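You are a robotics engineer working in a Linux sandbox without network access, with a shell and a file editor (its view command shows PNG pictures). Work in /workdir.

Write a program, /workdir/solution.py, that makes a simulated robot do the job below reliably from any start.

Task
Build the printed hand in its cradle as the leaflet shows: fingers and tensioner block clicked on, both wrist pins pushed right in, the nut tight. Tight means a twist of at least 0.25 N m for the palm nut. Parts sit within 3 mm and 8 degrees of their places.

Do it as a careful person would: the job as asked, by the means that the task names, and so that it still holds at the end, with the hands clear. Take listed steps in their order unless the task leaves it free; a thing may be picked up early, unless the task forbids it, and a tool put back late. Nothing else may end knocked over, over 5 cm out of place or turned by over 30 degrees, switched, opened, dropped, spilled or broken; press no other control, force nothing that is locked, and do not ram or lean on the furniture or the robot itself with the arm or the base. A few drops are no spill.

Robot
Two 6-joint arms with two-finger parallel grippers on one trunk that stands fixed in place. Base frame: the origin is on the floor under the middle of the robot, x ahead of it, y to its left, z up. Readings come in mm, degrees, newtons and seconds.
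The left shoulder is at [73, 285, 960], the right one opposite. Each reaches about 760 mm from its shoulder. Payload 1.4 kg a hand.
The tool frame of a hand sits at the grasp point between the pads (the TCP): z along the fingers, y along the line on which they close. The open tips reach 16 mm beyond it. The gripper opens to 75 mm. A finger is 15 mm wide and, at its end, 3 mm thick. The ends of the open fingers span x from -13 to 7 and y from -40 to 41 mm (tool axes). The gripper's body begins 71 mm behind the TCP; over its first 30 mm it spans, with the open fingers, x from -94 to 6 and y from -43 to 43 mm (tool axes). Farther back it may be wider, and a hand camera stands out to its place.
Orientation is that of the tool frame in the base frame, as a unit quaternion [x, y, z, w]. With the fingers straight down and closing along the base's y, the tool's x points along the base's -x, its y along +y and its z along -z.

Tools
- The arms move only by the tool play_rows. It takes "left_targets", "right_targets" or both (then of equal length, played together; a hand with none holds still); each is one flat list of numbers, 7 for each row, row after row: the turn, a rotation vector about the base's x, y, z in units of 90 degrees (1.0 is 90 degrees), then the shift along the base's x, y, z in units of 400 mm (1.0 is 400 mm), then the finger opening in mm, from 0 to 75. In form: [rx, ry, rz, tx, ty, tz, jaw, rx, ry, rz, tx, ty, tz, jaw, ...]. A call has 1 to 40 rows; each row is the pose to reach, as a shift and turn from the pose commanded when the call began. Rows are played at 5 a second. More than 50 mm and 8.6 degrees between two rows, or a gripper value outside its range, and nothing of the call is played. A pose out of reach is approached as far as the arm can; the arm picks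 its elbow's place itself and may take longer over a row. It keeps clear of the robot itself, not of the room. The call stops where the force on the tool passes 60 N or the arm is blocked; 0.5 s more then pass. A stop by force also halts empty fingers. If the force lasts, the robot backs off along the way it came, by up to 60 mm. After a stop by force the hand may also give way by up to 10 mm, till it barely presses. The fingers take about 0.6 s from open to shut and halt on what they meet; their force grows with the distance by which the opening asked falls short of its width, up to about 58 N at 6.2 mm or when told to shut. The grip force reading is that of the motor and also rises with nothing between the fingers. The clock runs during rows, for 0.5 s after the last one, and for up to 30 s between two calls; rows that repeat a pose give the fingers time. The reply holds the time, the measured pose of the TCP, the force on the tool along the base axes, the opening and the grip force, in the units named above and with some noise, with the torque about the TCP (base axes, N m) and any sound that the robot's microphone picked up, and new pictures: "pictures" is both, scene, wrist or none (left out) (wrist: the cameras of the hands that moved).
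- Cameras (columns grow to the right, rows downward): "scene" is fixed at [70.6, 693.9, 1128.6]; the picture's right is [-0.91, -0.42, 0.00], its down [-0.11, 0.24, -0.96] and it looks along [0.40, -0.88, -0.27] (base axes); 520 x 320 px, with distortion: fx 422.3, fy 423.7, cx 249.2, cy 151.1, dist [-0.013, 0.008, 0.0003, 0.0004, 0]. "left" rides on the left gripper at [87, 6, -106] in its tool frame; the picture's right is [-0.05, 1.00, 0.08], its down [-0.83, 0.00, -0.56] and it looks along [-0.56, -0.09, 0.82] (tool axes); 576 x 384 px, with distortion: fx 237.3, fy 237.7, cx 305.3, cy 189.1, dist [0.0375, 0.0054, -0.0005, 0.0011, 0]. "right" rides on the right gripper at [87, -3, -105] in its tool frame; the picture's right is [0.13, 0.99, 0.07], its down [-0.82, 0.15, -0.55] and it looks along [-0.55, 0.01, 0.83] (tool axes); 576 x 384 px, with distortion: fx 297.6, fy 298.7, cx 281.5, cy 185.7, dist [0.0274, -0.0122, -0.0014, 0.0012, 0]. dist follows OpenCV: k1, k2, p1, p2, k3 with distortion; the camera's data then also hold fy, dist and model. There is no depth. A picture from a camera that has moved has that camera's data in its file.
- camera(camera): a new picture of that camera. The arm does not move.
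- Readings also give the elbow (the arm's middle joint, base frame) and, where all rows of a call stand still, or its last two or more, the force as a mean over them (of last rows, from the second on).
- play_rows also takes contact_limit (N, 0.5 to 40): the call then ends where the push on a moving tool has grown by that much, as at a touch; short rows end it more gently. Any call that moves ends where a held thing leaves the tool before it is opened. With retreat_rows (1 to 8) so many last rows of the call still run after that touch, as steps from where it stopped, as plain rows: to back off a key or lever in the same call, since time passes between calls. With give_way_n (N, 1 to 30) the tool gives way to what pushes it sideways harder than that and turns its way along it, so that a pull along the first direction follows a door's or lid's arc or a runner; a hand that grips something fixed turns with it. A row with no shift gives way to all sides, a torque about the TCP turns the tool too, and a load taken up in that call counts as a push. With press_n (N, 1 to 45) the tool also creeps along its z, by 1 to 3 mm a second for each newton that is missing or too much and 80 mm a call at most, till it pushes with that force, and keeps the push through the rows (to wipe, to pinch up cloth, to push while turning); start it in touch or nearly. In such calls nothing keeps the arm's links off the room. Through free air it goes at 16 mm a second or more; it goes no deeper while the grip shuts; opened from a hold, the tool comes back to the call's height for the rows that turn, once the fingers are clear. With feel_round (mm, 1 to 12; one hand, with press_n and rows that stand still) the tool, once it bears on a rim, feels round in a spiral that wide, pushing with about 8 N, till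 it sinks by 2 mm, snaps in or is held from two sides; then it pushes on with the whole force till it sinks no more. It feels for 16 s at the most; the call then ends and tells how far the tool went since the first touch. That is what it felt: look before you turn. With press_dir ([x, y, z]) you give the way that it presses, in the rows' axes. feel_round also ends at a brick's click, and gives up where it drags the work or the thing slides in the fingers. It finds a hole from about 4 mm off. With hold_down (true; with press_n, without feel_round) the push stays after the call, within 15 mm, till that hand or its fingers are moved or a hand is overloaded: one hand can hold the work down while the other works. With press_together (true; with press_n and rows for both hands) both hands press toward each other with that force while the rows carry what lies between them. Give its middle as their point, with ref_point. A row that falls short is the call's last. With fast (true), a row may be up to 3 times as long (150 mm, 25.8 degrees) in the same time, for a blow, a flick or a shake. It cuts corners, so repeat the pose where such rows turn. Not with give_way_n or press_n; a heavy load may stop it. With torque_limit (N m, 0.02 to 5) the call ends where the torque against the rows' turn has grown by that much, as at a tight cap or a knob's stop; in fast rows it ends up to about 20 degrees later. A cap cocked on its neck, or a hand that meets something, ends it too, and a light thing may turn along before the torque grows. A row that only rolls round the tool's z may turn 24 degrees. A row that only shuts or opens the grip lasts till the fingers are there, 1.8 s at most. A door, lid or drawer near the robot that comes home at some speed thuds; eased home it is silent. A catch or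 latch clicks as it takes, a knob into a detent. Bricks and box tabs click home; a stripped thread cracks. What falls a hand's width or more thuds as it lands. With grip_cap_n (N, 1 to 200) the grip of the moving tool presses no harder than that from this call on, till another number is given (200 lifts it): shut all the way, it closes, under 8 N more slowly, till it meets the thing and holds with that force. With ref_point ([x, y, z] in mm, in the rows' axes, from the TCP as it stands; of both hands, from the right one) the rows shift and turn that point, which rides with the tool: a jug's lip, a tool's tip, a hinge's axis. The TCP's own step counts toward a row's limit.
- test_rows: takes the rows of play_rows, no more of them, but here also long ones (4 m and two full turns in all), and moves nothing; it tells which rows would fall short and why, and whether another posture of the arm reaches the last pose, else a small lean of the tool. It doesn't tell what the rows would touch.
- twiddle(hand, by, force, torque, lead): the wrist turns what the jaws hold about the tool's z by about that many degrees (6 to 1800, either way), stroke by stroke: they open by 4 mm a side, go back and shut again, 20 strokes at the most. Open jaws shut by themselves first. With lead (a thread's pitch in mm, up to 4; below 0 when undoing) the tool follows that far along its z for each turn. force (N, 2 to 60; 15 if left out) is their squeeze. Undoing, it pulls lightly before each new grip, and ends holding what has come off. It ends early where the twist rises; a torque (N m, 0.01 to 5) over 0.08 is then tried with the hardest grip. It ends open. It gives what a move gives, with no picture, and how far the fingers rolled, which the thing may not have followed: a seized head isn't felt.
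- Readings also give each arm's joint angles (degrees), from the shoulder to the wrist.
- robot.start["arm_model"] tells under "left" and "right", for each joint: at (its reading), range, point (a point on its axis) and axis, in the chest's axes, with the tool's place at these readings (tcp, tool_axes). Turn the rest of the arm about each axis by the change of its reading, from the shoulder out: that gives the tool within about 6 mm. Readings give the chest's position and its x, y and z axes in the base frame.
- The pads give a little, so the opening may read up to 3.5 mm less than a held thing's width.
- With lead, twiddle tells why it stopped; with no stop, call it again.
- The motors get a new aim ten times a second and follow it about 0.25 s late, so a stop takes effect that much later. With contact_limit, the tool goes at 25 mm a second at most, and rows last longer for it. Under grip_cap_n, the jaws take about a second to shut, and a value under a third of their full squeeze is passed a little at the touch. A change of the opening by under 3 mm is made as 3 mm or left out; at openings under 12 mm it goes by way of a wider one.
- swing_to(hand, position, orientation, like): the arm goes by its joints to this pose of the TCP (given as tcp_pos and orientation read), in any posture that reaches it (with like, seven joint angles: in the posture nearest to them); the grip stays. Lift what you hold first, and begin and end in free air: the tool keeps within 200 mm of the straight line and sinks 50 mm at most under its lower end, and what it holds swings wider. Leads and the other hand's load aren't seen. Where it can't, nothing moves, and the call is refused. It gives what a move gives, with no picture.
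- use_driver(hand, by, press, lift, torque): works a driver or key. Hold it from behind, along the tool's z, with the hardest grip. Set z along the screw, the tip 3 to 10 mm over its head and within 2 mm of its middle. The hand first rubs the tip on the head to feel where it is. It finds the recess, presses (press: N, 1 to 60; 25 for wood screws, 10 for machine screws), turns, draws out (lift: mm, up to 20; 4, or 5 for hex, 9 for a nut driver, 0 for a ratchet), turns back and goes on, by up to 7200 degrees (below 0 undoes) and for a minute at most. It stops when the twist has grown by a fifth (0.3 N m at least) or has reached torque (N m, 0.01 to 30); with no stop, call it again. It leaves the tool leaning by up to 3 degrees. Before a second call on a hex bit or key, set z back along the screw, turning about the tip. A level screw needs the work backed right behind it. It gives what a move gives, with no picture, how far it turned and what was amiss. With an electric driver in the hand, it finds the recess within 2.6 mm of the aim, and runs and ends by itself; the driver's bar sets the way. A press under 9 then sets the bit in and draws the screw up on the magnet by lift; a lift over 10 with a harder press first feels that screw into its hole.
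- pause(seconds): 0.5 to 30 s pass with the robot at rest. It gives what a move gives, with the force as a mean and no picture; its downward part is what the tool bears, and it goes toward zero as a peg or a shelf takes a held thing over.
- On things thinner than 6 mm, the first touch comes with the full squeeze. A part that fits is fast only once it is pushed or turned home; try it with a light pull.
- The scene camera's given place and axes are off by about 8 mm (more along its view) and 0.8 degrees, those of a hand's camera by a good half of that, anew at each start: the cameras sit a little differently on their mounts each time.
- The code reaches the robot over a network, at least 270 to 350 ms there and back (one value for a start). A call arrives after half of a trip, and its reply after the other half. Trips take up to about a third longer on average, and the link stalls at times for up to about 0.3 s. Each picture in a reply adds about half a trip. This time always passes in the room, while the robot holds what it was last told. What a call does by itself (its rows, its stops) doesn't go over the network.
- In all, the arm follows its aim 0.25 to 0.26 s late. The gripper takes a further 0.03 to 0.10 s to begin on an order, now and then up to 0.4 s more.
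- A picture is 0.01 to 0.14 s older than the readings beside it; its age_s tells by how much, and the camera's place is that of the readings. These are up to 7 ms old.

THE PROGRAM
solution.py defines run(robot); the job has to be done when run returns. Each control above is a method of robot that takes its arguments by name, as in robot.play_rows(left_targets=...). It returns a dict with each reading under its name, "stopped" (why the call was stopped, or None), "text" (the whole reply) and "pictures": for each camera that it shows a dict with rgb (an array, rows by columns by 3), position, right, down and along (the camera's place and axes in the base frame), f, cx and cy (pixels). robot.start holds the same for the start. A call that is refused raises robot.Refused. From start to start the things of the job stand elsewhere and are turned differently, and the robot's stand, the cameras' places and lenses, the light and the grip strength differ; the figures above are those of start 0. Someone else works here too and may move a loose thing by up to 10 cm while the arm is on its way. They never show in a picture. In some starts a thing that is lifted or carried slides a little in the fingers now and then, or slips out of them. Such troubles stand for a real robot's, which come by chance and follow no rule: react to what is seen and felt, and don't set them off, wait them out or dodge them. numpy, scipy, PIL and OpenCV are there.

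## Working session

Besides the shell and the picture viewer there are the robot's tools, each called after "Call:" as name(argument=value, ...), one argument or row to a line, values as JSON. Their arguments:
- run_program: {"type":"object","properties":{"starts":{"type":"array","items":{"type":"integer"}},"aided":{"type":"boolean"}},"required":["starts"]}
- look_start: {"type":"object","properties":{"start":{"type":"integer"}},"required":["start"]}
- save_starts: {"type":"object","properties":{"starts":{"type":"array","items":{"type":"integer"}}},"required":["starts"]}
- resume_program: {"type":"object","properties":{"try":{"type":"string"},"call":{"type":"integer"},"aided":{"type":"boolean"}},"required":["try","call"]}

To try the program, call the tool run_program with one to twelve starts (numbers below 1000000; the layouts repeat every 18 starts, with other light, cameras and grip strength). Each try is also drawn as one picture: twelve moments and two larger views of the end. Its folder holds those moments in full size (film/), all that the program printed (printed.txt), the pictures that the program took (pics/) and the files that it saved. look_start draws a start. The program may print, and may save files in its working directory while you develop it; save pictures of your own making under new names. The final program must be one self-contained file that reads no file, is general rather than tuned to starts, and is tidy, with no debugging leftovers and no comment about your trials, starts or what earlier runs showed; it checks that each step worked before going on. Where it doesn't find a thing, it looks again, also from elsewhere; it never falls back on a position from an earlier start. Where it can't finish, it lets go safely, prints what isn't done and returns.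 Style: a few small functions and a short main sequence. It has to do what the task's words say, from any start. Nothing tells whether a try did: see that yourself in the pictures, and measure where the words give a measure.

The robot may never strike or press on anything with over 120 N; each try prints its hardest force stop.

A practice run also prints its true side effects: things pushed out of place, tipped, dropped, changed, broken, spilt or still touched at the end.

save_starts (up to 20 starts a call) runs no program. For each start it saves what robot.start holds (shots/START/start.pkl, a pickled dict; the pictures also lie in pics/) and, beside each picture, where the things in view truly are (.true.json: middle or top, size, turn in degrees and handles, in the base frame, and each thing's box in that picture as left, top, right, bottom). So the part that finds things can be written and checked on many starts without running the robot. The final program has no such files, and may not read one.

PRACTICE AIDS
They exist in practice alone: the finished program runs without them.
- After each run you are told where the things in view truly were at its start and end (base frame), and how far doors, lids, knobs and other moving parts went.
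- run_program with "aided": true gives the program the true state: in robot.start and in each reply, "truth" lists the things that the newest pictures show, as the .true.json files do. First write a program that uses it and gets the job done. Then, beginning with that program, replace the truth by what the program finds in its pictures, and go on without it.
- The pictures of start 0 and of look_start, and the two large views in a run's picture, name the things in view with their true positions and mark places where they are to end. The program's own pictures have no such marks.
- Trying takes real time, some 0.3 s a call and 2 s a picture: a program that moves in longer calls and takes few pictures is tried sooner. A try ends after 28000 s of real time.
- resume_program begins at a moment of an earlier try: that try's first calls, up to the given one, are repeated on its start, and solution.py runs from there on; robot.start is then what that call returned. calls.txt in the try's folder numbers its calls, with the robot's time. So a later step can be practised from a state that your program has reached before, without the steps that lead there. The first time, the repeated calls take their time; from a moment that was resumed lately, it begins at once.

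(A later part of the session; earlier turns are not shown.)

```bash
cd /workdir && cat src/70_task.py
```

```text
# ---------------------------------------------------------------- the job

# Where the fingers go for pictures of the table: bearing, distance and height from an arm's foot, roll and lean.
FIRST_LOOK = [(bearing, 390, -25, -90, 0) for bearing in (70, 45, 20, -5, -30)] + [
    (-45, 360, 0, 0, 15), (-20, 280, 0, 0, 0), (10, 380, 0, 0, 20), (60, 300, 0, 0, 2)]
SECOND_LOOK = [(60, 440, -60, 0, 15), (40, 560, -60, 0, 30), (10, 500, -60, -45, 15), (-10, 500, -60, 0, 30),
               (-30, 380, -60, -45, 15), (0, 260, -60, -45, 0), (30, 380, -60, 90, 0), (60, 500, -60, 90, 15)]
NUDGES = [(0, 0, 0), (0, 0, 0), (0.3, 0.8, 0.6), (0.3, -0.8, -0.6), (1.2, 0, -0.8), (-1, 0, 0.8)]
LOADS = [(15, -1), (25, -1), (35, -1)] + [(force, tilt) for force in (45, 58) for tilt in (-1, 0.5, 2, 3.5, 5)]
RIGHT_IN = 1.6  # how far a wrist pin may stand out
SNUG, TIGHT = 0.33, 0.45  # N m as read, with the joints' friction; the nut has to withstand the one thrice or the other once


class Builder:
    def __init__(self, robot):
        self.cradle = Thing('cradle', 'grey', cradle_solids(), 2.5)
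        self.parts = kit(self.cradle)
        self.held, self.grasp = None, None
        self.world = World([self.cradle, *self.parts])
        self.arms = [Arm(robot, side, self.world.estimate) for side in ('left', 'right')]
        for self.arm in self.arms:
            self.arm.find_camera(robot.start['pictures'][self.arm.side])

    def use(self, arm):
        """Hands the work to an arm; the other one makes way."""
        if arm is not self.arm:
            self.arm.park()
            self.arm = arm
            arm.steady()

    # Looking

    def survey(self, arm, stations):
        """Pictures of an arm's side of the table."""
        self.use(arm)
        views, sign, arm.jaw = [], np.sign(arm.foot.base[1, 3]), 75
        for bearing, distance, height, roll, lean in stations:
            T = at(yaw=sign * bearing) @ pose((0, 180 - lean, 0), (distance, 0, height)) @ at(yaw=-sign * roll)
            arm.travel(arm.real(inverse(T)))
            views.append(arm.photograph())
        return views

    def nearest_arms(self, spot):
        return sorted(self.arms, key=lambda arm: norm(arm.foot.base[:3, 3] - spot))

    def circle_round(self, part, spot, reach):
        """Looks at a spot from three sides. Tells whether a part lies within reach of it."""
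        arm = self.nearest_arms(spot)[0]
        x, y, _ = (spot - arm.foot.base[:3, 3]) * np.sign(arm.foot.base[:3, 3])
        bearing, distance = np.degrees(np.arctan2(y, x)), np.clip(np.hypot(x, y), 240, 520)
        views = self.survey(arm, [(bearing, distance, -60, roll, (distance - 220) / 10) for roll in (-70, 0, 70)])
        if not self.world.find(part, views, at(*spot), (reach, reach)):
            part.blanks.append(spot)
        return bool(part.frame)

    def take_stock(self):
        """Finds the cradle, the leaflet behind it, and the parts."""
        world = self.world
        views = [view for arm in self.arms for view in self.survey(arm, FIRST_LOOK)]
        world.calibrate(views, [part for part in self.parts if part.colour in FINGERS or part.name == 'cuff'])
        if not world.find_fixture(self.cradle, views, at(440, -50, world.level), (150, 450, 36)):
            raise Trouble('the cradle was not found')
        leaflet = Thing('leaflet', 'white', [(prism([(0, 0), (155, 277), (155, 0)], -218, 218, 1) / world.scale, 'own')], 6)
        world.find_fixture(leaflet, views, at(z=world.level - self.cradle.pose()[2, 3]) @ self.cradle.pose() @ at(230),
                           (64, 120, 12), False)
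        world.things.append(leaflet)
        for part in self.parts:
            part.frame = None
        plain_last = sorted(self.parts, key=lambda part: (part.least_score, 'orange' in part.name, 'tip' not in part.name))
        for part in [part for part in plain_last if not self.pick_out(part, views)]:
            if not self.look_closer(part, views):
                part.tint, part.blanks = ANY_WARM if part.colour in WARM else part.tint, []
                self.search(part, world.middle(self.cradle), [SECOND_LOOK])
        for kind in ('link', 'tip'):
            self.sort_by_hue(kind)

    def sort_by_hue(self, kind):
        """Red, orange and yellow vary so much that only the order of their hues tells which part is which."""
        parts = [part for colour in WARM for part in self.parts if part.name == f'{colour} {kind}' and part.frame]
        finds = sorted(((np.median(part.hues), part.frame) for part in parts), key=lambda find: find[0])
        for part, (hue, frame) in zip(parts, finds):
            part.tint, part.frame = (hue, 16), frame

    def work_area(self):
        return self.cradle.pose() @ at(85), (315, 660)

    def pick_out(self, part, views):
        """Tells whether pictures from afar show a part beyond doubt. Many things look like a black one."""
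        return self.world.find(part, views, *self.work_area()) > 0.39 * (part.colour == 'black')

    def look_closer(self, part, views):
        """Goes to a doubtful find, then to patches of a part's colour that no known thing accounts for. Tells whether it is there."""
        world = self.world
        spots = [spot for spot in world.spots(views, part, *self.work_area())[:20] if world.distances(spot[None]) > 10][:2]
        return any(self.circle_round(part, spot, 80) for spot in ([world.middle(part)] if part.frame else []) + spots)

    def search(self, part, spot, rounds):
        """Looks for a part all over the table, beginning on the side of the given spot."""
        surveys = (self.survey(arm, stations) for arm in self.nearest_arms(spot) for stations in rounds)
        return any(self.pick_out(part, views) or self.look_closer(part, views) for views in surveys)

    def locate(self, part, spot):
        """Looks for a part round a spot, first in the latest picture, and failing that everywhere."""
        reach, part.blanks = 130 + part.shape.radius, []
        if not (self.world.find(part, [self.arm.view], at(*spot), (reach, reach)) or self.circle_round(part, spot, reach)
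                or self.search(part, spot, [SECOND_LOOK, FIRST_LOOK])):
            raise Trouble('it was not found')

    def look(self, skip=None):
        """Takes a picture and learns from the things in it that lie where they were, first from the large ones."""
        world, view = self.world, self.arm.photograph()
        things = [thing for thing in [self.cradle, *self.parts] if thing.frame and thing is not skip]
        for large, least in ((True, 0.1), (False, 0.4)):
            for thing in things:
                sighting = thing.large == large and world.track(view, thing, 4 + 8 * view.stretch, least, FIRM)
                if sighting and sighting.edges > 0.3:
                    world.accept(sighting)
            world.estimate.solve()
        return view

    def doubt_hand(self):
        """The parts that don't click have some play, so a touch may have moved them."""
        for part in self.parts:
            if part.mounted and not part.clicks:
                self.world.put(part, self.seat(part), part.base, IN_PLACE)

    def view_hand(self, T):
        self.arm.travel(T)
        self.doubt_hand()
        return self.look()

    def overview(self):
        arm, T = plan_overview(self.arms, self.parts[0])
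        self.use(arm)
        arm.jaw = 75
        return self.view_hand(T)

    def confirm(self, part):
        """Looks at a loose part from nearby. Tells whether it lies as was thought, for all that the trunk lets be seen."""
        world, view = self.world, self.look(part)
        skin = moved(part.pose(), part.shape.skin[:20] * world.scale)
        sighting = world.track(view, part, 7 + 5 * view.stretch, 0.2, FIRM)
        if not sighting or sighting.edges < 0.38 or sighting.colours < 0.06:
            return TRUNK.hides(view.camera()[:3, 3], skin).mean() > 0.3
        highest = max(map(world.floor, skin))
        world.put(part, part.pose(), world.table, ON_CRADLE if part.touched and highest > world.level else ON_TABLE)
        world.accept(sighting)
        world.estimate.solve()
        return True

    def inspect_hold(self, part, anew=False):
        """Sees how the part sits in the fingers, and returns the tool's pose in the part's frame."""
        world, view = self.world, self.look(part)
        if self.arm.opening < self.grasp.width / 2:
            raise Trouble('it is not in the hand')
        sightings = filter(None, (world.track(view, part, doubt, 0.1, FIRM) for doubt in (0, 6)))
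        sighting = max(sightings, key=lambda sighting: sighting.score, default=None)
        if sighting and sighting.edges > 0.3:
            slipped = not near(sighting.pose, world.seen_from(view, part.pose()), 6, 6)
            if slipped or anew:
                world.put(part, part.pose(), Hand(self.arm), SLIPPED if slipped else GRIPPED, PAD)
            world.accept(sighting)
            world.estimate.solve()
        return inv(part.frame.local())

    def seat(self, part):
        """Where a part belongs, turned the way that is nearest to how it is now."""
        return min((part.base.pose() @ self.world.rescaled(place) for place in part.places),
                   key=lambda T: norm((T - part.pose())[:3, :3]))

    # Carrying

    def approach(self, part, grasp, sure):
        """Brings the open jaws round a part. Unless sure of its place, gives up if it is not seen there."""
        self.use(grasp.arm)
        arm, arm.jaw, T = grasp.arm, 75, tool_pose(grasp, part.pose())
        arm.travel(at(z=10) @ T @ at(*moved(inv(T), self.world.middle(part))[:2] - (8, 0), -55 - 0.4 * part.shape.radius))
        if not (self.confirm(part) or sure):
            return False
        arm.grip(grasp.opening)
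        for _ in range(3):
            arm.settle(at(z=19) @ tool_pose(grasp, part.pose()), 4)
            before = inv(arm.tool()) @ part.pose()
            if not (self.confirm(part) or sure):
                return False
            if near(before, inv(arm.tool()) @ part.pose(), 4, 10):
                break
        T, part.touched = tool_pose(grasp, part.pose()), True
        self.world.put(part, part.pose(), self.world.table, ON_TABLE)
        arm.settle(at(z=17) @ T, (2, 2, 5))
        arm.settle(T, 1.3)
        if (arm.tool() - T)[2, 3] > 4.5:
            raise Trouble('a finger came down on something')
        return True

    def seize(self, part, grasp):
        arm = self.arm
        held = inv(arm.tool()) @ part.pose() @ grasp.hold
        held = pose(twist(held)[:3] * Y, moved(held, PAD) * (1, 0, 1)) @ at(*-PAD) @ inv(grasp.hold)
        arm.grip(0)
        if abs(arm.opening + 1.5 - grasp.width) > 4:
            raise Trouble('the grip missed')
        self.held, self.grasp, arm.heard = part, grasp, ''
        self.world.put(part, Hand(arm).pose() @ held, Hand(arm), GRIPPED, PAD)

    def lift(self, part):
        arm = self.arm
        seated = part is self.parts[0] or near(arm.tool() @ part.frame.local(), self.seat(part), 14, 180)
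        shift = part.base.pose()[:3, :3] @ part.entry if seated else plan_lift(self.world, arm, part)
        if any(shift):
            arm.glide(at(*shift) @ arm.tool())
        arm.rise(50)
        self.inspect_hold(part)

    def set_down(self, part, T):
        arm = self.arm
        arm.travel(at(z=50) @ T @ inv(part.frame.local()))
        hold = self.inspect_hold(part, True)
        arm.glide(at(z=5) @ T @ hold)
        arm.press(T @ hold)
        self.world.put(part, self.world.lying(part, T, part.rests), self.world.table, ON_TABLE)
        self.let_go(self.grasp.width + 12)

    def drag(self, part, T):
        arm, start, shift = self.arm, at(z=-3) @ self.arm.tool(), (T - part.pose())[:3, 3]
        for share in np.linspace(0, 1, int(norm(shift) / 15) + 2):
            arm.press(at(*share * shift) @ start, 4)
        arm.press(arm.tool())
        self.world.put(part, at(*(arm.tool() - start)[:2, 3]) @ part.pose(), self.world.table, ON_TABLE)
        arm.rise(50)

    def let_go(self, opening, height=50):
        self.grasp = None
        self.arm.grip(opening)
        self.arm.rise(height)

    def fetch(self, part):
        """Gets a part into a hand that can mount it, setting it down on the way where another grasp is needed."""
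        world = self.world
        if not part.frame:
            self.locate(part, world.middle(self.cradle))
        sure = part.frame.parent is part.base
        for _ in range(8):
            (grasp, relay), spot = plan(world, self.arms, part, self.cradle), world.middle(part)
            if not self.approach(part, grasp, sure):
                self.locate(part, spot)
                sure = norm(world.middle(part) - spot) < 5
                continue
            sure = False
            if not grasp.width:
                self.drag(part, relay)
                continue
            self.seize(part, grasp)
            self.lift(part)
            if relay is None:
                return
            self.set_down(part, relay)
        raise Trouble('it could not be taken')

    def recover(self, part):
        """After a mishap: lifts the hand clear, lays down what it still holds, and looks for the part afresh."""
        arm, world = self.arm, self.world
        if not self.grasp:
            arm.grip(arm.opening + 8)
        arm.rise(np.clip(world.level + 110 - arm.tool()[2, 3], 5, 60))
        if self.grasp and arm.opening > 2:
            self.grasp = self.grasp._replace(width=arm.opening)
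            self.set_down(part, plan_rest(world, arm, part, self.cradle))
        self.grasp = None
        arm.grip(75)
        if part.frame and part.frame.parent is not part.base:
            if not (self.confirm(part) and near(part.pose(), self.seat(part), 15, 25)):
                self.locate(part, world.middle(part))
            elif near(part.pose(), self.seat(part), 3.5, 8):
                self.count_in(part)

    def dislodged(self):
        """Tells whether the latest picture shows the palm's place without the palm."""
        palm = self.parts[0]
        sighting = palm.mounted and self.world.track(self.arm.view, palm, 4, 0.1, FIRM)
        return bool(sighting) and sighting.edges < 0.25

    def reseat(self):
        """Puts the hand back if it has been knocked off the cradle's pegs."""
        world, palm, view = self.world, self.parts[0], self.overview()
        if self.dislodged():
            sighting = world.examine(view, palm, world.middle(palm), palm.rests)
            T = view.camera() @ world.rescaled(sighting.pose)
            if sighting.edges > 0.35 and not near(T, self.seat(palm), 4, 3):
                world.put(palm, T, world.table, ON_CRADLE)
                palm.mounted = False
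                self.add(palm)

    # Joining

    def lower(self, part, nudge):
        """Lines a held part up with its place and brings it there. Returns how far off it comes to rest."""
        arm, way, start = self.arm, part.base.pose()[:3, :3] @ unit(part.entry), norm(part.entry) * self.world.scale + 3
        hold = at(*nudge) @ self.inspect_hold(part, True)
        arm.settle(at(*way * (start + 6)) @ self.seat(part) @ hold, 2)
        self.doubt_hand()
        hold = at(*nudge) @ self.inspect_hold(part)
        if not part.mishaps and self.dislodged():
            raise Trouble('the hand is not in its cradle')
        arm.settle(at(*way * start) @ self.seat(part) @ hold, 0.7 + 1.3 * abs(way))
        steer = (self.true_place(part) - self.seat(part))[:3, 3] if 'pin' in part.name else 0 * way  # to the palm's hole
        arm.creep(at(*steer) @ self.seat(part) @ hold, way * start - steer)
        self.doubt_hand()
        self.inspect_hold(part)
        return (part.pose() - self.seat(part))[:3, 3]

    def insert(self, part):
        entry, play = part.base.pose()[:3, :3] @ part.entry, 1.5 if part.name == 'nut' else 2.7
        for nudge in NUDGES:
            off, way = self.lower(part, nudge), unit(entry)
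            if 'snap' in self.arm.heard or off @ way < (4.5 if part.clicks else 3.5) and norm(np.cross(off, way)) < play:
                return
            self.arm.press(at(*entry + way * (5 - off @ way)) @ self.arm.tool())
        raise Trouble('it did not go in')

    def mount(self, part):
        arm, world = self.arm, self.world
        poses = [part.base.pose() @ world.rescaled(at(*part.entry * 1.5) @ place) @ inv(part.frame.local()) for place in part.places]
        arm.travel(at(z=43) @ min(poses, key=lambda T: arm.strain(T) + abs(arm.joints(T)[5]) / 100))
        self.insert(part)
        arm.snap_in([(force, 0) for force in range(12, part.clicks + 1, 10)], world.middle(part))
        self.count_in(part)
        self.let_go(self.grasp.width + 6)
        arm.grip(75)
        self.doubt_hand()
        self.look()

    def count_in(self, part):
        part.mounted = True
        self.world.put(part, self.seat(part), part.base, IN_PLACE)

    # Fastening

    def bridge(self, part, loads, span=77):
        """Presses a part on with the fingertips. Returns how many of the loads it took to make it snap, if it did."""
        before = self.seat(part)
        arm, T, opening, point, axis = plan_bridge(self.world, self.arms, part, before, self.parts[0], span)
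        self.use(arm)
        arm.heard = ''
        arm.grip(opening)
        self.view_hand(at(z=35) @ T)
        change = self.seat(part) @ inv(before)
        arm.settle(at(z=8) @ change @ T, (1, 1, 3))
        arm.creep(change @ T, 7 * Z)
        count = arm.snap_in(loads, moved(change, point), axis)
        arm.rise(40)
        return max(count, 1) * ('snap' in arm.heard)

    def mend(self, part):
        """Work on a part may pry another one off, which is heard but doesn't show.

        So the clicked parts are pressed again, the nearest first, about as hard as each needed and then harder.
        """
        middle, tries = self.world.middle, collections.Counter([part])
        clicked = [other for other in self.parts if other.loads]
        for _ in range(30):
            if sum(arm.catches for arm in self.arms) >= len(clicked):
                return
            other = min(clicked, key=lambda other: (tries[other], norm(middle(other) - middle(part))))
            self.bridge(other, LOADS[:other.loads + 1 + 3 * tries[other]])
            if 'pop' in self.arm.heard:
                part, tries = other, collections.Counter()
            tries[other] += 1
        raise Trouble('a part that popped off did not click on again')

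    def true_place(self, part):
        """Where a part of the cuff belongs when the cuff is in the middle of its play."""
        return self.seat(part.base) @ self.world.rescaled(part.places[0])

    def gauge(self, view, pin):
        """How far a wrist pin is seen to stand out; endlessly if it has fallen off."""
        world, outs, trials = self.world, np.arange(-2.5, 11, 0.25), []
        poses = self.true_place(pin) @ [pose(-np.interp(out, (2, 5), (5.5, 12)) * Y, -0.5 * Z) @ at(-out) for out in outs]
        for roll in range(0, 60, 15):
            seen = world.seen_from(view, poses @ pose(roll * X))
            trials.append(view.agreement(pin.shape, seen, world.open_edges(view, pin, seen[14])[0], 0.3))
        scores = np.max(trials, axis=0)
        world.put(pin, poses[scores.argmax()], pin.base, FIRM)
        pin.score = scores.max()
        out = outs[scores.argmax()] if scores.max() > 0.19 else np.inf
        pin.done = out < RIGHT_IN
        return out

    def tap(self, part, face, climb):
        """Pushes a face of a part to its place with an opening finger, which moves more finely than the arm.

        The finger climbs as it goes, so that it doesn't wedge the part.
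        """
        face = self.world.rescaled(face)
        _, arm, stance, *_ = plan_tap(self.world, self.arms, part, self.true_place(part), face @ pose(-climb * Y))
        self.use(arm)
        arm.jaw = 14
        self.view_hand(at(z=45) @ self.true_place(part) @ stance)
        arm.settle(at(z=17) @ self.true_place(part) @ stance, (3, 3, 5))
        arm.settle(self.true_place(part) @ stance, 2)
        self.look(part)
        for short in (10.8, 7.2, 3.6, 0):
            T = inv(self.true_place(part) @ face) @ arm.tool() @ at(*FINGERTIP * Z)
            arm.grip(2 * abs(T[0, 3] / T[0, 1]) - 7 - short)
        self.let_go(14)

    def push_in(self, pin, out, taps):
        """Taps a wrist pin in. One that proves to have fallen off or jammed is put in afresh."""
        if taps % 4 < (1 if out == np.inf else 3):
            return self.tap(pin, at(-12, 0, 1.5), 30)
        pin.mounted = False
        if out == np.inf:
            self.locate(pin, self.world.middle(pin))
        self.add(pin)

    def drive_home(self, pins):
        """Whatever shifts the cuff works the wrist pins out, so they are put back till all are seen to be right in."""
        last, taps = None, 0
        for _ in range(24):
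            view = self.overview()
            outs = {pin: self.gauge(view, pin) for pin in pins}
            wanting = [pin for pin in pins if not pin.done and len(pin.mishaps) < 4]
            if not wanting:
                return
            pin = min(wanting, key=lambda pin: (outs[pin] == np.inf, -outs[pin]))
            last, taps = pin, taps + 1 if pin is last else 0
            try:
                self.push_in(pin, outs[pin], taps)
            except Trouble as trouble:
                self.note(pin, trouble)
                self.let_go(self.arm.opening + 8)

    def centre_cuff(self, block):
        """A cuff that is off along the hand skews the wrist pins. Tells whether it had to be pushed back."""
        off = (inv(self.seat(block.base)) @ block.base.pose())[0, 3]
        if abs(off) > 0.7:
            self.tap(block, at(yaw=180 * (off > 0)) @ at(-19.7, 0, 13), 14)
        return abs(off) > 0.7

    def wind(self, centre, width):
        """One stroke on the nut, in short steps once it resists. Returns the most torque that it withstood, if it is there."""
        arm, arm.jaw, poses = self.arm, width + 12, plan_stroke(self.arm, centre)
        arm.follow([arm.joints(at(z=16) @ poses[0])])
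        arm.settle(at(z=13) @ poses[0], (1.5, 1.5, 4))
        arm.settle(poses[0], 1.2)
        arm.grip(0)
        torques, count, there = [0], 2, arm.opening > width / 2
        while len(poses) and arm.opening > width - 5 and np.mean(torques[-2:]) < TIGHT:
            batch, poses = np.split(poses, [count])
            if arm.turn(batch, max(torques[-1] - 0.06, 0)) or not near(arm.tool(), batch[-1], 7, 20):
                break
            torques.append(arm.torque[2])
            count = 7 if torques[-1] < 0.14 else 2
        arm.press(arm.tool())
        self.let_go(width + 12, 16)
        return np.convolve(torques, (0.5, 0.5)).max() if there else None

    def screw(self, nut):
        """Runs the nut down its stud till it is tight. One that hasn't taken the thread has to be put on afresh."""
        world, torques, top = self.world, [], nut.places
        while norm((nut.pose() - self.seat(nut))[:2, 3]) < 2 and (len(torques) < 14 or nut.places[0][2, 3] < 36.5):
            torques.append(self.wind(self.seat(nut) @ at(z=7), 24.8 * world.scale))
            if torques[-1] is None:
                break
            self.doubt_hand()
            world.put(nut, self.seat(nut), nut.base, ON_STUD)
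            self.look()
            nut.places = [at(2.2, 0, np.clip((inv(nut.base.pose()) @ nut.pose())[2, 3] / world.scale, 30, 38))]
            if torques[-1] >= TIGHT or sum(torque > SNUG for torque in torques) > 2:
                return
            if len(torques) > 35:
                raise Trouble('it did not get tight')
        nut.places, nut.mounted = top, False
        raise Trouble('it missed the thread')

    def fasten(self, part):
        """Makes a part fast where the leaflet asks for that, and sees to it that the earlier ones still are."""
        if part.name == 'nut':
            self.screw(part)
        if part.clicks and not part.loads:
            pressed = (self.bridge(part, LOADS, span) for span in (77, 58, 0))
            part.loads = 3 if 'snap' in self.arm.heard else next(filter(None, pressed), 0)
            part.mounted = part.loads > 0
        self.mend(part)
        if not part.mounted:
            raise Trouble('it did not click')

    def note(self, part, trouble):
        print(f'{part.name}: {trouble}')
        part.mishaps.append(self.arm.tool())

    def add(self, part):
        """Takes a part from wherever it lies and joins it to the hand, starting afresh after a mishap."""
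        for attempt in range(5):
            try:
                if attempt:
                    self.recover(part)
                if attempt and self.parts[0].mounted:
                    self.reseat()
                if not part.mounted:
                    self.fetch(part)
                    self.mount(part)
                self.fasten(part)
                part.done = True
                return
            except Trouble as trouble:
                self.note(part, trouble)
        raise Trouble(f'the {part.name} could not be put on')

    def withdraw(self):
        """Lays down what is still held and takes both hands away from the work."""
        with contextlib.suppress(Trouble):
            if self.grasp:
                self.recover(self.held)
        for arm in self.arms:
            with contextlib.suppress(Trouble):
                arm.park()


def run(robot):
    builder = Builder(robot)
    *hand, first_pin, second_pin, block = builder.parts
    pins = [first_pin, second_pin]
    try:
        builder.take_stock()
        for part in hand + [first_pin]:
            builder.add(part)
        builder.drive_home([first_pin])
        for part in second_pin, block:
            builder.add(part)
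            builder.drive_home(pins)
        for _ in range(3):
            if builder.centre_cuff(block):
                builder.mend(block)
                builder.drive_home(pins)
    except Trouble as trouble:
        print(f'Stopped: {trouble}.')
    builder.withdraw()
    undone = [part.name for part in builder.parts if not part.done]
    print('Not done: ' + ', '.join(undone) if undone else 'The hand is built.')
```

```bash
cd /workdir && cat src/60_plan.py
```

```text
# ---------------------------------------------------------------- the parts, in the leaflet's order

SIDES_AND_BACK = 90 * X, -90 * X, 180 * X
# Where a fingertip can hold the hand down.
ON_PALM = [(46, y, 20.7) for y in range(-40, 41, 10)] + [(27.7, 0, 27), (15, -37.3, 20.7), (20, 38.7, 20.7), (-10.5, 26, 20.7)]
ON_LINKS = [moved(knuckle, (x, 0, 18.1)) for knuckle, *_ in FINGERS.values() for x in (-16, 13, 24)]


class Part(Thing):
    """A loose part. It goes to its place on a base from an offset, the entry, where it may first touch.

    Each grip is a point, a closing direction and a width; those as wide as the first serve to mount the part.
    For a part that clicks on, clicks is the force with which it may be pressed down while it is held.
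    """

    def __init__(self, name, colour, solids, base, place, entry, grips, falls=(), turns=(0,), lean=12, clicks=0):
        super().__init__(name, colour, solids)
        self.base, self.places, self.entry = base, [place @ at(yaw=turn) for turn in turns], entry
        self.grips, self.lean, self.clicks = grips, lean, clicks
        self.touched, self.mounted, self.done, self.mishaps = False, False, False, []
        self.loads = 0  # how many steps of pressing it took to click on
        self.rests += [self.touching(pose(fall)) for fall in falls]


def finger_part(name, colour, solids, base, place, end):
    grips = [((20, 0, 9.5), Y, 16.4), ((17, 0, 9), Z, 18), ((end / 2 - 3.6, 0, 9), X, end + 7.3)]  # the first clears the fork
    return Part(f'{colour} {name}', colour, solids, base, place, 13 * Z, grips, SIDES_AND_BACK, clicks=22)


def wrist_pin(name, cuff, side):
    solids = [(prism(circle(0, 0, 9.6, 6), -11.1, 0, 0), 'own'), (prism(circle(0, 0, 2.9), 0, 16.2, 0), 'steel')]
    return Part(name, 'black', solids, cuff, at(54.4, 41.5 * side, 14.4, -90 * side), 16 * side * Y,
                [((-12.5, 0, 0), Y, 19.2), ((3, 0, 0), X, 28.2), ((-2, 0, 0), Y, 18)], [-90 * Y], lean=-24)


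def kit(cradle):
    palm = Part('palm', 'blue', palm_solids(), cradle, at(), 8.5 * Z,
                [((3.5, 0, 14), unit(Y + skew * X), 14.8) for skew in (0, 0.5, -0.5)] + [((-22, 0, 12), Y, 64.6)])
    links = [finger_part('link', colour, link_solids(length), palm, knuckle, length + 7.3)
             for colour, (knuckle, length, _, _) in FINGERS.items()]
    for link in links[:3]:
        link.clicks = 12  # more would tip the palm, or pry an earlier link off
    tips = [finger_part('tip', link.colour, tip_solids(length), link, at(joint), length)
            for link, (_, joint, length, _) in zip(links, FINGERS.values())]
    bar = Part('tendon bar', 'pink', [slab(6.9, 24.4, 14.2), dot(0, 0, 3.6, 14.2)], palm, at(27.7, 0, 4.1), 23 * Z,
               [((0, 0, 10), Y, 48.8), ((0, 0, 8), X, 13.8), ((0, 0, 7), Z, 14.6)], (90 * Y, -90 * Y), (0, 180))
    cover = Part('cover', 'white', cover_solids(), palm, at(0, 0, 20.7), 16.6 * Z, [((14.9, 0, 7.5), X, 53)])
    nut = Part('nut', 'brass', [(prism(circle(0, 0, 12.4, 24), 0, 11.4), 'own'), dot(0, 0, 3.2, 11.4)], palm,
               at(2.2, 0, 37.3), 1 * Z, [((0, 0, 8.5), Y, 24.8), ((0, 0, 5.7), Z, 11.4)], [90 * Y], range(0, 360, 20), lean=0)
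    cuff = Part('cuff', 'blue', cuff_solids(), palm, at(-78.2), 24 * Z,
                [((0, 0, 52), Y, 14.6), ((0, 0, 52), X, 25.4), ((54, 37, 15), Y, 6), ((54, -37, 15), Y, 6)])
    pins = [wrist_pin('first wrist pin', cuff, -1), wrist_pin('second wrist pin', cuff, 1)]
    block = Part('tensioner block', 'white', block_solids(), cuff, at(z=43.1), 9.7 * Z,
                 [((0, 0, 10), Y, 27.6), ((0, 0, 9), X, 39.6), ((0, 0, 8.5), Z, 17.4)], SIDES_AND_BACK, (0, 180), clicks=4)
    return [palm, *links, *tips, bar, cover, nut, cuff, *pins, block]


# ---------------------------------------------------------------- planning

TRUNK = Shape([(box(-100, 166, -440, 440, 789, 864), 'own')]
              + [(prism(circle(60, y, 70), 864, 1040), 'own') for y in (300, -300)], 100)
Grasp = collections.namedtuple('Grasp', 'cost arm hold width opening slack mounts')


@functools.cache
def gripper_points(side, opening):
    bulk = [box(-94, 0, -45, 45, -90, -69), prism(circle(-44, 0, 36, 8), -200, -90), box(0, 99, -20, 20, -131, -112)]
    shape = Shape(jaw_solids(side, opening) + [(corners, 'bulk') for corners in bulk], 4)
    return np.vstack([shape.points, shape.corners])


def clearance(world, arm, T, opening, part, part_pose):
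    """The room that the open gripper has at pose T, with the part lying at part_pose."""
    points = gripper_points(arm.side, round(min(opening, 75)))
    as_read = moved(arm.foot.base @ forward(arm.joints(T)), points)
    allowance, points = 0.05 * norm((points - PAD) * (1, 0.3, 1), axis=1), moved(T, points)
    room = np.minimum(points[:, 2] - world.level + 6 - allowance, world.distances(points, part, part_pose))
    from_trunk = TRUNK.depths(np.vstack([points, as_read])).min()
    return min((room - allowance).min(), from_trunk, from_trunk / 3)


def grasps(world, arms, part, T, slacks=((0, 0, 0),)):
    """All ways to hold a part that lies at pose T. With slack, the closing jaws turn the part into line."""
    down = -T[2, :3]
    for (number, (point, axis, width)), sign in itertools.product(enumerate(part.grips), (1, -1)):
        if abs(axis @ down) > 0.5:
            continue
        allowed = [slack for slack in slacks if np.radians(abs(slack[0])) * width < np.ptp(part.shape.corners @ down) / 2]
        square = at(*np.multiply(point, world.scale))
        square[:3, 0], square[:3, 1] = unit(np.cross(sign * axis, down)), sign * axis
        square[:3, 2] = np.cross(square[:3, 0], square[:3, 1])
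        for lean in range(-54, 61, 6):
            hold = square @ pose((0, -lean, 0)) @ at(*-PAD * (part.lean != 0, 1, 1))
            deepest = ((moved(hold, [(5.7, 0, 14.2), (-6.4, 0, 14.2)]) - square[:3, 3]) @ down).max()
            hold = at(*(6 * world.scale - deepest) * down) @ hold
            mounts = width == part.grips[0][2] and down[2] < -0.9 and abs(lean - part.lean) <= (18 if part.lean else 0)
            for arm, slack, place in itertools.product(arms, allowed, part.places[:len(part.places) // 2 or 1]):
                cost = 4 * (number > 0) + ((lean - part.lean) / 10) ** 2 + norm(slack)
                across = (width * world.scale + 14 * abs(np.sin(np.radians(slack[2])))) / np.cos(np.radians(slack[2]))
                yield Grasp(cost, arm, inv(part.places[0]) @ place @ hold, width * world.scale, across,
                            hold[:3, :3].T @ square[:3, :3] @ slack, mounts and not any(slack))


def tool_pose(grasp, T):
    tool = T @ grasp.hold @ pose(grasp.slack, PAD) @ at(*-PAD)
    return at(z=any(grasp.slack) * abs(tool[2, 1]) * grasp.opening / 2) @ tool


def feasible(world, part, T, options, gap, most=10, least_room=0):
    """The cheapest grasps that reach the part at pose T and have room with the jaws a gap wider than the part."""
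    opened = [grasp._replace(opening=grasp.opening + gap) for grasp in options]
    rated = [grasp._replace(cost=grasp.cost + grasp.arm.strain(tool) + 15 * sum(near(tool, other, 60, 15) for other in part.mishaps) ** 2)
             for grasp in opened for tool in [tool_pose(grasp, T)]]
    chosen = []
    for grasp in sorted(rated, key=cost_of):
        if grasp.cost < np.inf and sum(other.arm is grasp.arm for other in chosen) < most:
            room = clearance(world, grasp.arm, tool_pose(grasp, T), grasp.opening, part, T)
            if room > least_room:
                chosen.append(grasp._replace(cost=grasp.cost + max(3 - room, 0) ** 2))
    return sorted(chosen, key=cost_of)


def cost_of(option):
    return option[0]


def cheapest(options):
    if not options:
        raise Trouble('it cannot be reached')
    return options[0]


def mountings(world, arms, part):
    """The grasps with which a part can be put in its place."""
    found = []
    for place in part.places[:2]:
        T = part.base.pose() @ world.rescaled(place)
        found += feasible(world, part, T, [grasp for grasp in grasps(world, arms, part, T) if grasp.mounts], 4)
    if not found:
        raise Trouble('its place cannot be reached')
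    return sorted(found, key=cost_of)


def pickups(world, arms, part, most=10):
    slacks = [(0, 0, 0)] + [(roll, 0, yaw) for roll in (-24, -12, 0, 12, 24) for yaw in (-40, -20, 0, 20, 40) if roll or yaw]
    for allowed, gap, least_room in ((slacks[:1], 12, 0), (slacks, 9, 0), (slacks, 7, -2.5)):
        found = feasible(world, part, part.pose(), grasps(world, arms, part, part.pose(), allowed), gap, most, least_room)
        if found:
            break
    return found


def plan_lift(world, arm, part):
    """A small shift that gets a gripped part and the fingertips out from under whatever overhangs them."""
    fingers = gripper_points(arm.side, round(arm.opening))
    points = np.vstack([moved(part.pose(), part.shape.corners * world.scale), moved(arm.tool(), fingers[fingers[:, 2] > -10])])
    swept = np.vstack([points + height * Z for height in range(8, 50, 8)])
    shifts = [0 * Z, *(shift for reach in (5, 10, 15) for shift in prism(circle(0, 0, reach, 8), 2, 2)[:8])]
    return max(shifts, key=lambda shift: min(world.distances(swept + shift, part, at()).min(), 3) - norm(shift) / 5)


def straddling(a, b, lean):
    """The tool's pose with a fingertip on each of two points."""
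    T = at(*(a + b) / 2)
    T[:3, 0], T[:3, 1] = unit(np.cross(Z, b - a)), unit(b - a)
    T[:3, 2] = np.cross(T[:3, 0], T[:3, 1])
    return T @ pose((0, -lean, 0)) @ at(-5.7 if lean > 0 else 6.4, 0, -14.2)


def effort(arm, T, force=0):
    """What it costs an arm to be at pose T and press down there."""
    q = arm.joints(T)
    ahead = lead(q, -force * T[2, :3], FINGERTIP) if strain(q) < np.inf else 0 * q
    return arm.strain(T) + min(strain(q + ahead), 30) + norm(ahead) / 3 + 16 * (1 + T[2, 2])


def plan_bridge(world, arms, part, seat, palm, span):
    """How to press a part on with the fingertips: the arm, its pose and opening, the point to load and the axis to rock about.

    On a finger's part, one fingertip presses while the other, at most a span away, keeps the palm from tipping.
    With no span, both press.
    """
    spot = seat @ world.rescaled(at(part.shape.middle[0], 0, 18))
    if part.colour in FINGERS and span:
        anchors = moved(inv(spot) @ palm.pose(), np.multiply(ON_PALM + ON_LINKS * (part.base is not palm), world.scale))
        stances = [(abs(b[1]) / 5 - 550 / b[0], 0 * b, b, unit(b)) for b in anchors if b[0] < -30 and norm(b) < span]
    else:
        stances = [(0, 6 * axis, -6 * axis, 0 * axis) for axis in (X, Y)]
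    options = [(cost + effort(arm, T, 50), arm, T, norm(b - a) - 2.7, moved(spot, 14 * back), spot[:3, :3] @ np.cross(back, Z))
               for (cost, a, b, back), arm, way, lean in itertools.product(stances, arms, (1, -1), range(-21, 46, 6))
               for T in [straddling(*moved(spot, (a, b)[::way]), lean)]]
    return cheapest(sorted(options, key=cost_of))[1:]


def plan_overview(arms, palm):
    """An arm and a pose with its camera over the hand's middle line, from where both wrist pins show against the plate."""
    poses = [palm.pose() @ at(-24, 0, 68, yaw) @ pose((0, 180 - lean, 0), (lean + ahead, 0, 0))
             for yaw, lean, ahead in itertools.product((0, 180), range(-12, 31, 6), (10, 30))]
    return min(itertools.product(arms, poses), key=lambda option: effort(*option))


def plan_tap(world, arms, part, T, spot):
    """How to stand before a spot on a part at pose T so that an opening fingertip meets it along the spot's x."""
    options = [Grasp(((lean - 6) / 10) ** 2, arm, spot @ at(-21, yaw=yaw) @ pose((0, 180 - lean, 0)) @ at(*-FINGERTIP * Z),
                     0, 0, (0, 0, 0), False) for arm, yaw, lean in itertools.product(arms, (90, -90), range(-18, 37, 6))]
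    return cheapest(feasible(world, part, T, options, 26, least_room=-np.inf))


def plan_stroke(arm, centre):
    """The longest run of poses that turn the tool clockwise about a point, each as upright as the arm's reach allows."""
    tilts = [pose(lean * unit(np.cross((centre - arm.foot.base)[:3, 3], Z)), centre[:3, 3]) for lean in np.arange(0, 4, 0.25)]
    poses = np.array([[tilt @ at(yaw=yaw) @ pose(180 * X) @ at(2.5, 0, -10) for tilt in tilts] for yaw in range(0, 360, 7)])
    poses = poses[np.arange(len(poses)), (arm.strain(poses) < np.inf).argmax(1)]
    poses = poses[np.argsort(arm.joints(poses)[:, 5])]
    return max(np.split(poses, np.flatnonzero(arm.strain(poses) == np.inf)), key=len)[1:]


def cells(points):
    """Columns and rows in a map of the table."""
    return np.int32((points[:, :2] + (0, 1100)) / 2)


def free_poses(world, part, cradle, rest):
    """Poses on the table, lying on the given face, that leave a part room; and that room."""
    lying = world.rescaled(at(*-moved(rest, part.shape.middle)[:2]) @ rest)
    poses = np.vstack([shifted(at(450, 0, world.level, yaw) @ lying, around(260, 20), around(900, 20))
                       for yaw in range(0, 360, 15)])
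    free = np.zeros((1100, 450), np.uint8)
    cv2.fillConvexPoly(free, cells(moved(cradle.pose(), [(220, 520, 0), (-98, 520, 0), (-160, 0, 0), (-98, -520, 0), (220, -520, 0)])), 1)
    free[:, :95] = 0
    for thing in world.things:
        if thing.frame and thing is not part:
            cv2.fillConvexPoly(free, cv2.convexHull(cells(moved(thing.pose(), thing.shape.corners * world.scale))), 0)
    rim = part.shape.corners[ConvexHull(moved(rest, part.shape.corners)[:, :2]).vertices]
    probes = np.vstack([rim, part.shape.skin[:int(part.shape.radius)]])
    distances, room = 2 * cv2.distanceTransform(free, cv2.DIST_L2, 5), np.inf
    for probe in np.insert(probes * world.scale, 3, 1, axis=1):
        column, row = cells(poses @ probe).T
        room = np.minimum(room, distances[row, column])
    return poses[room > 8], room[room > 8]


def plan_rest(world, arm, part, cradle):
    """A pose on the table where an arm can lay down the part that it holds."""
    poses, room = free_poses(world, part, cradle, nearest_rest(part.rests, part.pose()))
    return poses[(arm.strain(poses @ inv(part.frame.local())) - np.minimum(room, 60) + 99 * (poses[:, 0, 3] < 300)).argmin()]


def has_room(world, part, grasp, T):
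    return clearance(world, grasp.arm, T @ grasp.hold, grasp.width + 12, part, T) > 0


def tipping(world, part, options, before, after):
    """A part that is turned from one face to another is let go a little early, and tips over by itself.

    Returns its pose at that moment, seen from where it comes to lie, and the grasps that can get it there.
    """
    early = world.rescaled(inv(after) @ part.touching(pose(twist(before @ inv(after))[:3] / 4) @ after))
    afield = at(1500, 0, world.level) @ [world.rescaled(before), world.rescaled(after) @ early]
    return early, [grasp for grasp in options for upward in [(afield[1] @ grasp.hold)[2]]
                   if upward[2] < -0.45 and abs(upward[1]) < 0.3 and all(has_room(world, part, grasp, T) for T in afield)]


def plan_relay(world, arms, part, cradle, mounting):
    """A grasp and a pose on the table that bring a part nearer to where one of the mounting grasps can take it."""
    now = nearest_rest(part.rests, part.pose())
    first = pickups(world, arms, part, 10 if now is part.rests[0] else 60)
    for rest in sorted(part.rests, key=lambda rest: (-round(rest[2, 2]), rest is not now)):
        early, usable = tipping(world, part, first, now, rest)
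        onward = [grasp for better in part.rests if round(better[2, 2] - rest[2, 2]) == 1
                  for grasp in tipping(world, part, grasps(world, arms, part, rest), rest, better)[1]] or mounting
        if not usable:
            continue
        poses, room = free_poses(world, part, cradle, rest)
        leaving = np.array([grasp.cost + 10 * (1 + (rest @ early @ grasp.hold)[2, 2]) + grasp.arm.strain(poses @ early @ grasp.hold)
                            for grasp in usable])
        taking = np.array([grasp.cost + grasp.arm.strain(poses @ grasp.hold) for grasp in onward])
        costs = (leaving.min(0) + taking.min(0) + 10 * ramp(room, 40, 8)
                 + norm(poses[:, :2, 3] - part.pose()[:2, 3], axis=1) / 200 + 4 * ramp(poses[:, 0, 3], 340, 240))
        for i in np.argsort(costs)[:min(300, np.isfinite(costs).sum())]:
            grasp, T = usable[leaving[:, i].argmin()], poses[i] @ early
            if has_room(world, part, grasp, T) and has_room(world, part, onward[taking[:, i].argmin()], poses[i]):
                return grasp, T
    return None


def plan_drag(world, arms, part):
    """A touch of the shut fingers on top of a part that the jaws can't get round, and a pose to slide it to."""
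    T, skin = part.pose(), moved(part.pose(), part.shape.skin * world.scale)
    top = min(skin[skin[:, 2] > skin[:, 2].max() - 1.5], key=lambda point: norm(point - world.middle(part)))
    touches = []
    for arm, bearing, lean, roll in itertools.product(arms, range(0, 360, 30), range(10, 61, 10), range(0, 360, 30)):
        tool = at(*top, bearing) @ pose((0, 180 - lean, 0)) @ at(*-FINGERTIP * Z, roll)
        touches.append(Grasp(lean / 5, arm, inv(T) @ at(z=abs(tool[2, :2]) @ (6, 3) + 1) @ tool, 0, 0, (0, 0, 0), False))
    touches, options = feasible(world, part, T, touches, 0, 30), []
    for length, bearing in itertools.product((40, 80, 120, 160), range(0, 360, 20)):
        shifts = np.outer(np.arange(length, 0, -20), at(yaw=bearing)[:3, 0])
        path = [at(*shift) @ T for shift in shifts]
        if all(world.distances(skin + shift, part, at()).min() > 0 for shift in shifts):
            options += [(grasp.cost + length / 8, path)
                        for grasp in feasible(world, part, path[0], grasps(world, arms, part, path[0]), 22, 1)[:1]]
    return next(((touch, path[0]) for _, path in sorted(options, key=cost_of) for touch in touches
                 if all(feasible(world, part, step, [touch], 0) for step in path)), None)


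def plan(world, arms, part, cradle):
    """How to take a part next: a grasp, and where to set it down first if it can't go straight to its place."""
    options = mountings(world, arms, part)
    for margin in (8, np.inf):
        onward = [grasp for grasp in options if grasp.cost < options[0].cost + margin]
        alike = [grasp._replace(hold=inv(place) @ part.places[0] @ grasp.hold) for grasp in onward for place in part.places]
        direct = feasible(world, part, part.pose(), alike, 8) if part.pose()[2, 2] > 0.9 else []
        relayed = None if direct and direct[0].cost < options[0].cost + 55 else plan_relay(world, arms, part, cradle, onward)
        if relayed:
            break
        if direct:
            return direct[0], None
    if not relayed or any(relayed[0].slack) and relayed[0].cost > 50:
        relayed = plan_drag(world, arms, part) or relayed
    if not relayed:
        raise Trouble('it cannot be reached')
    return relayed
```

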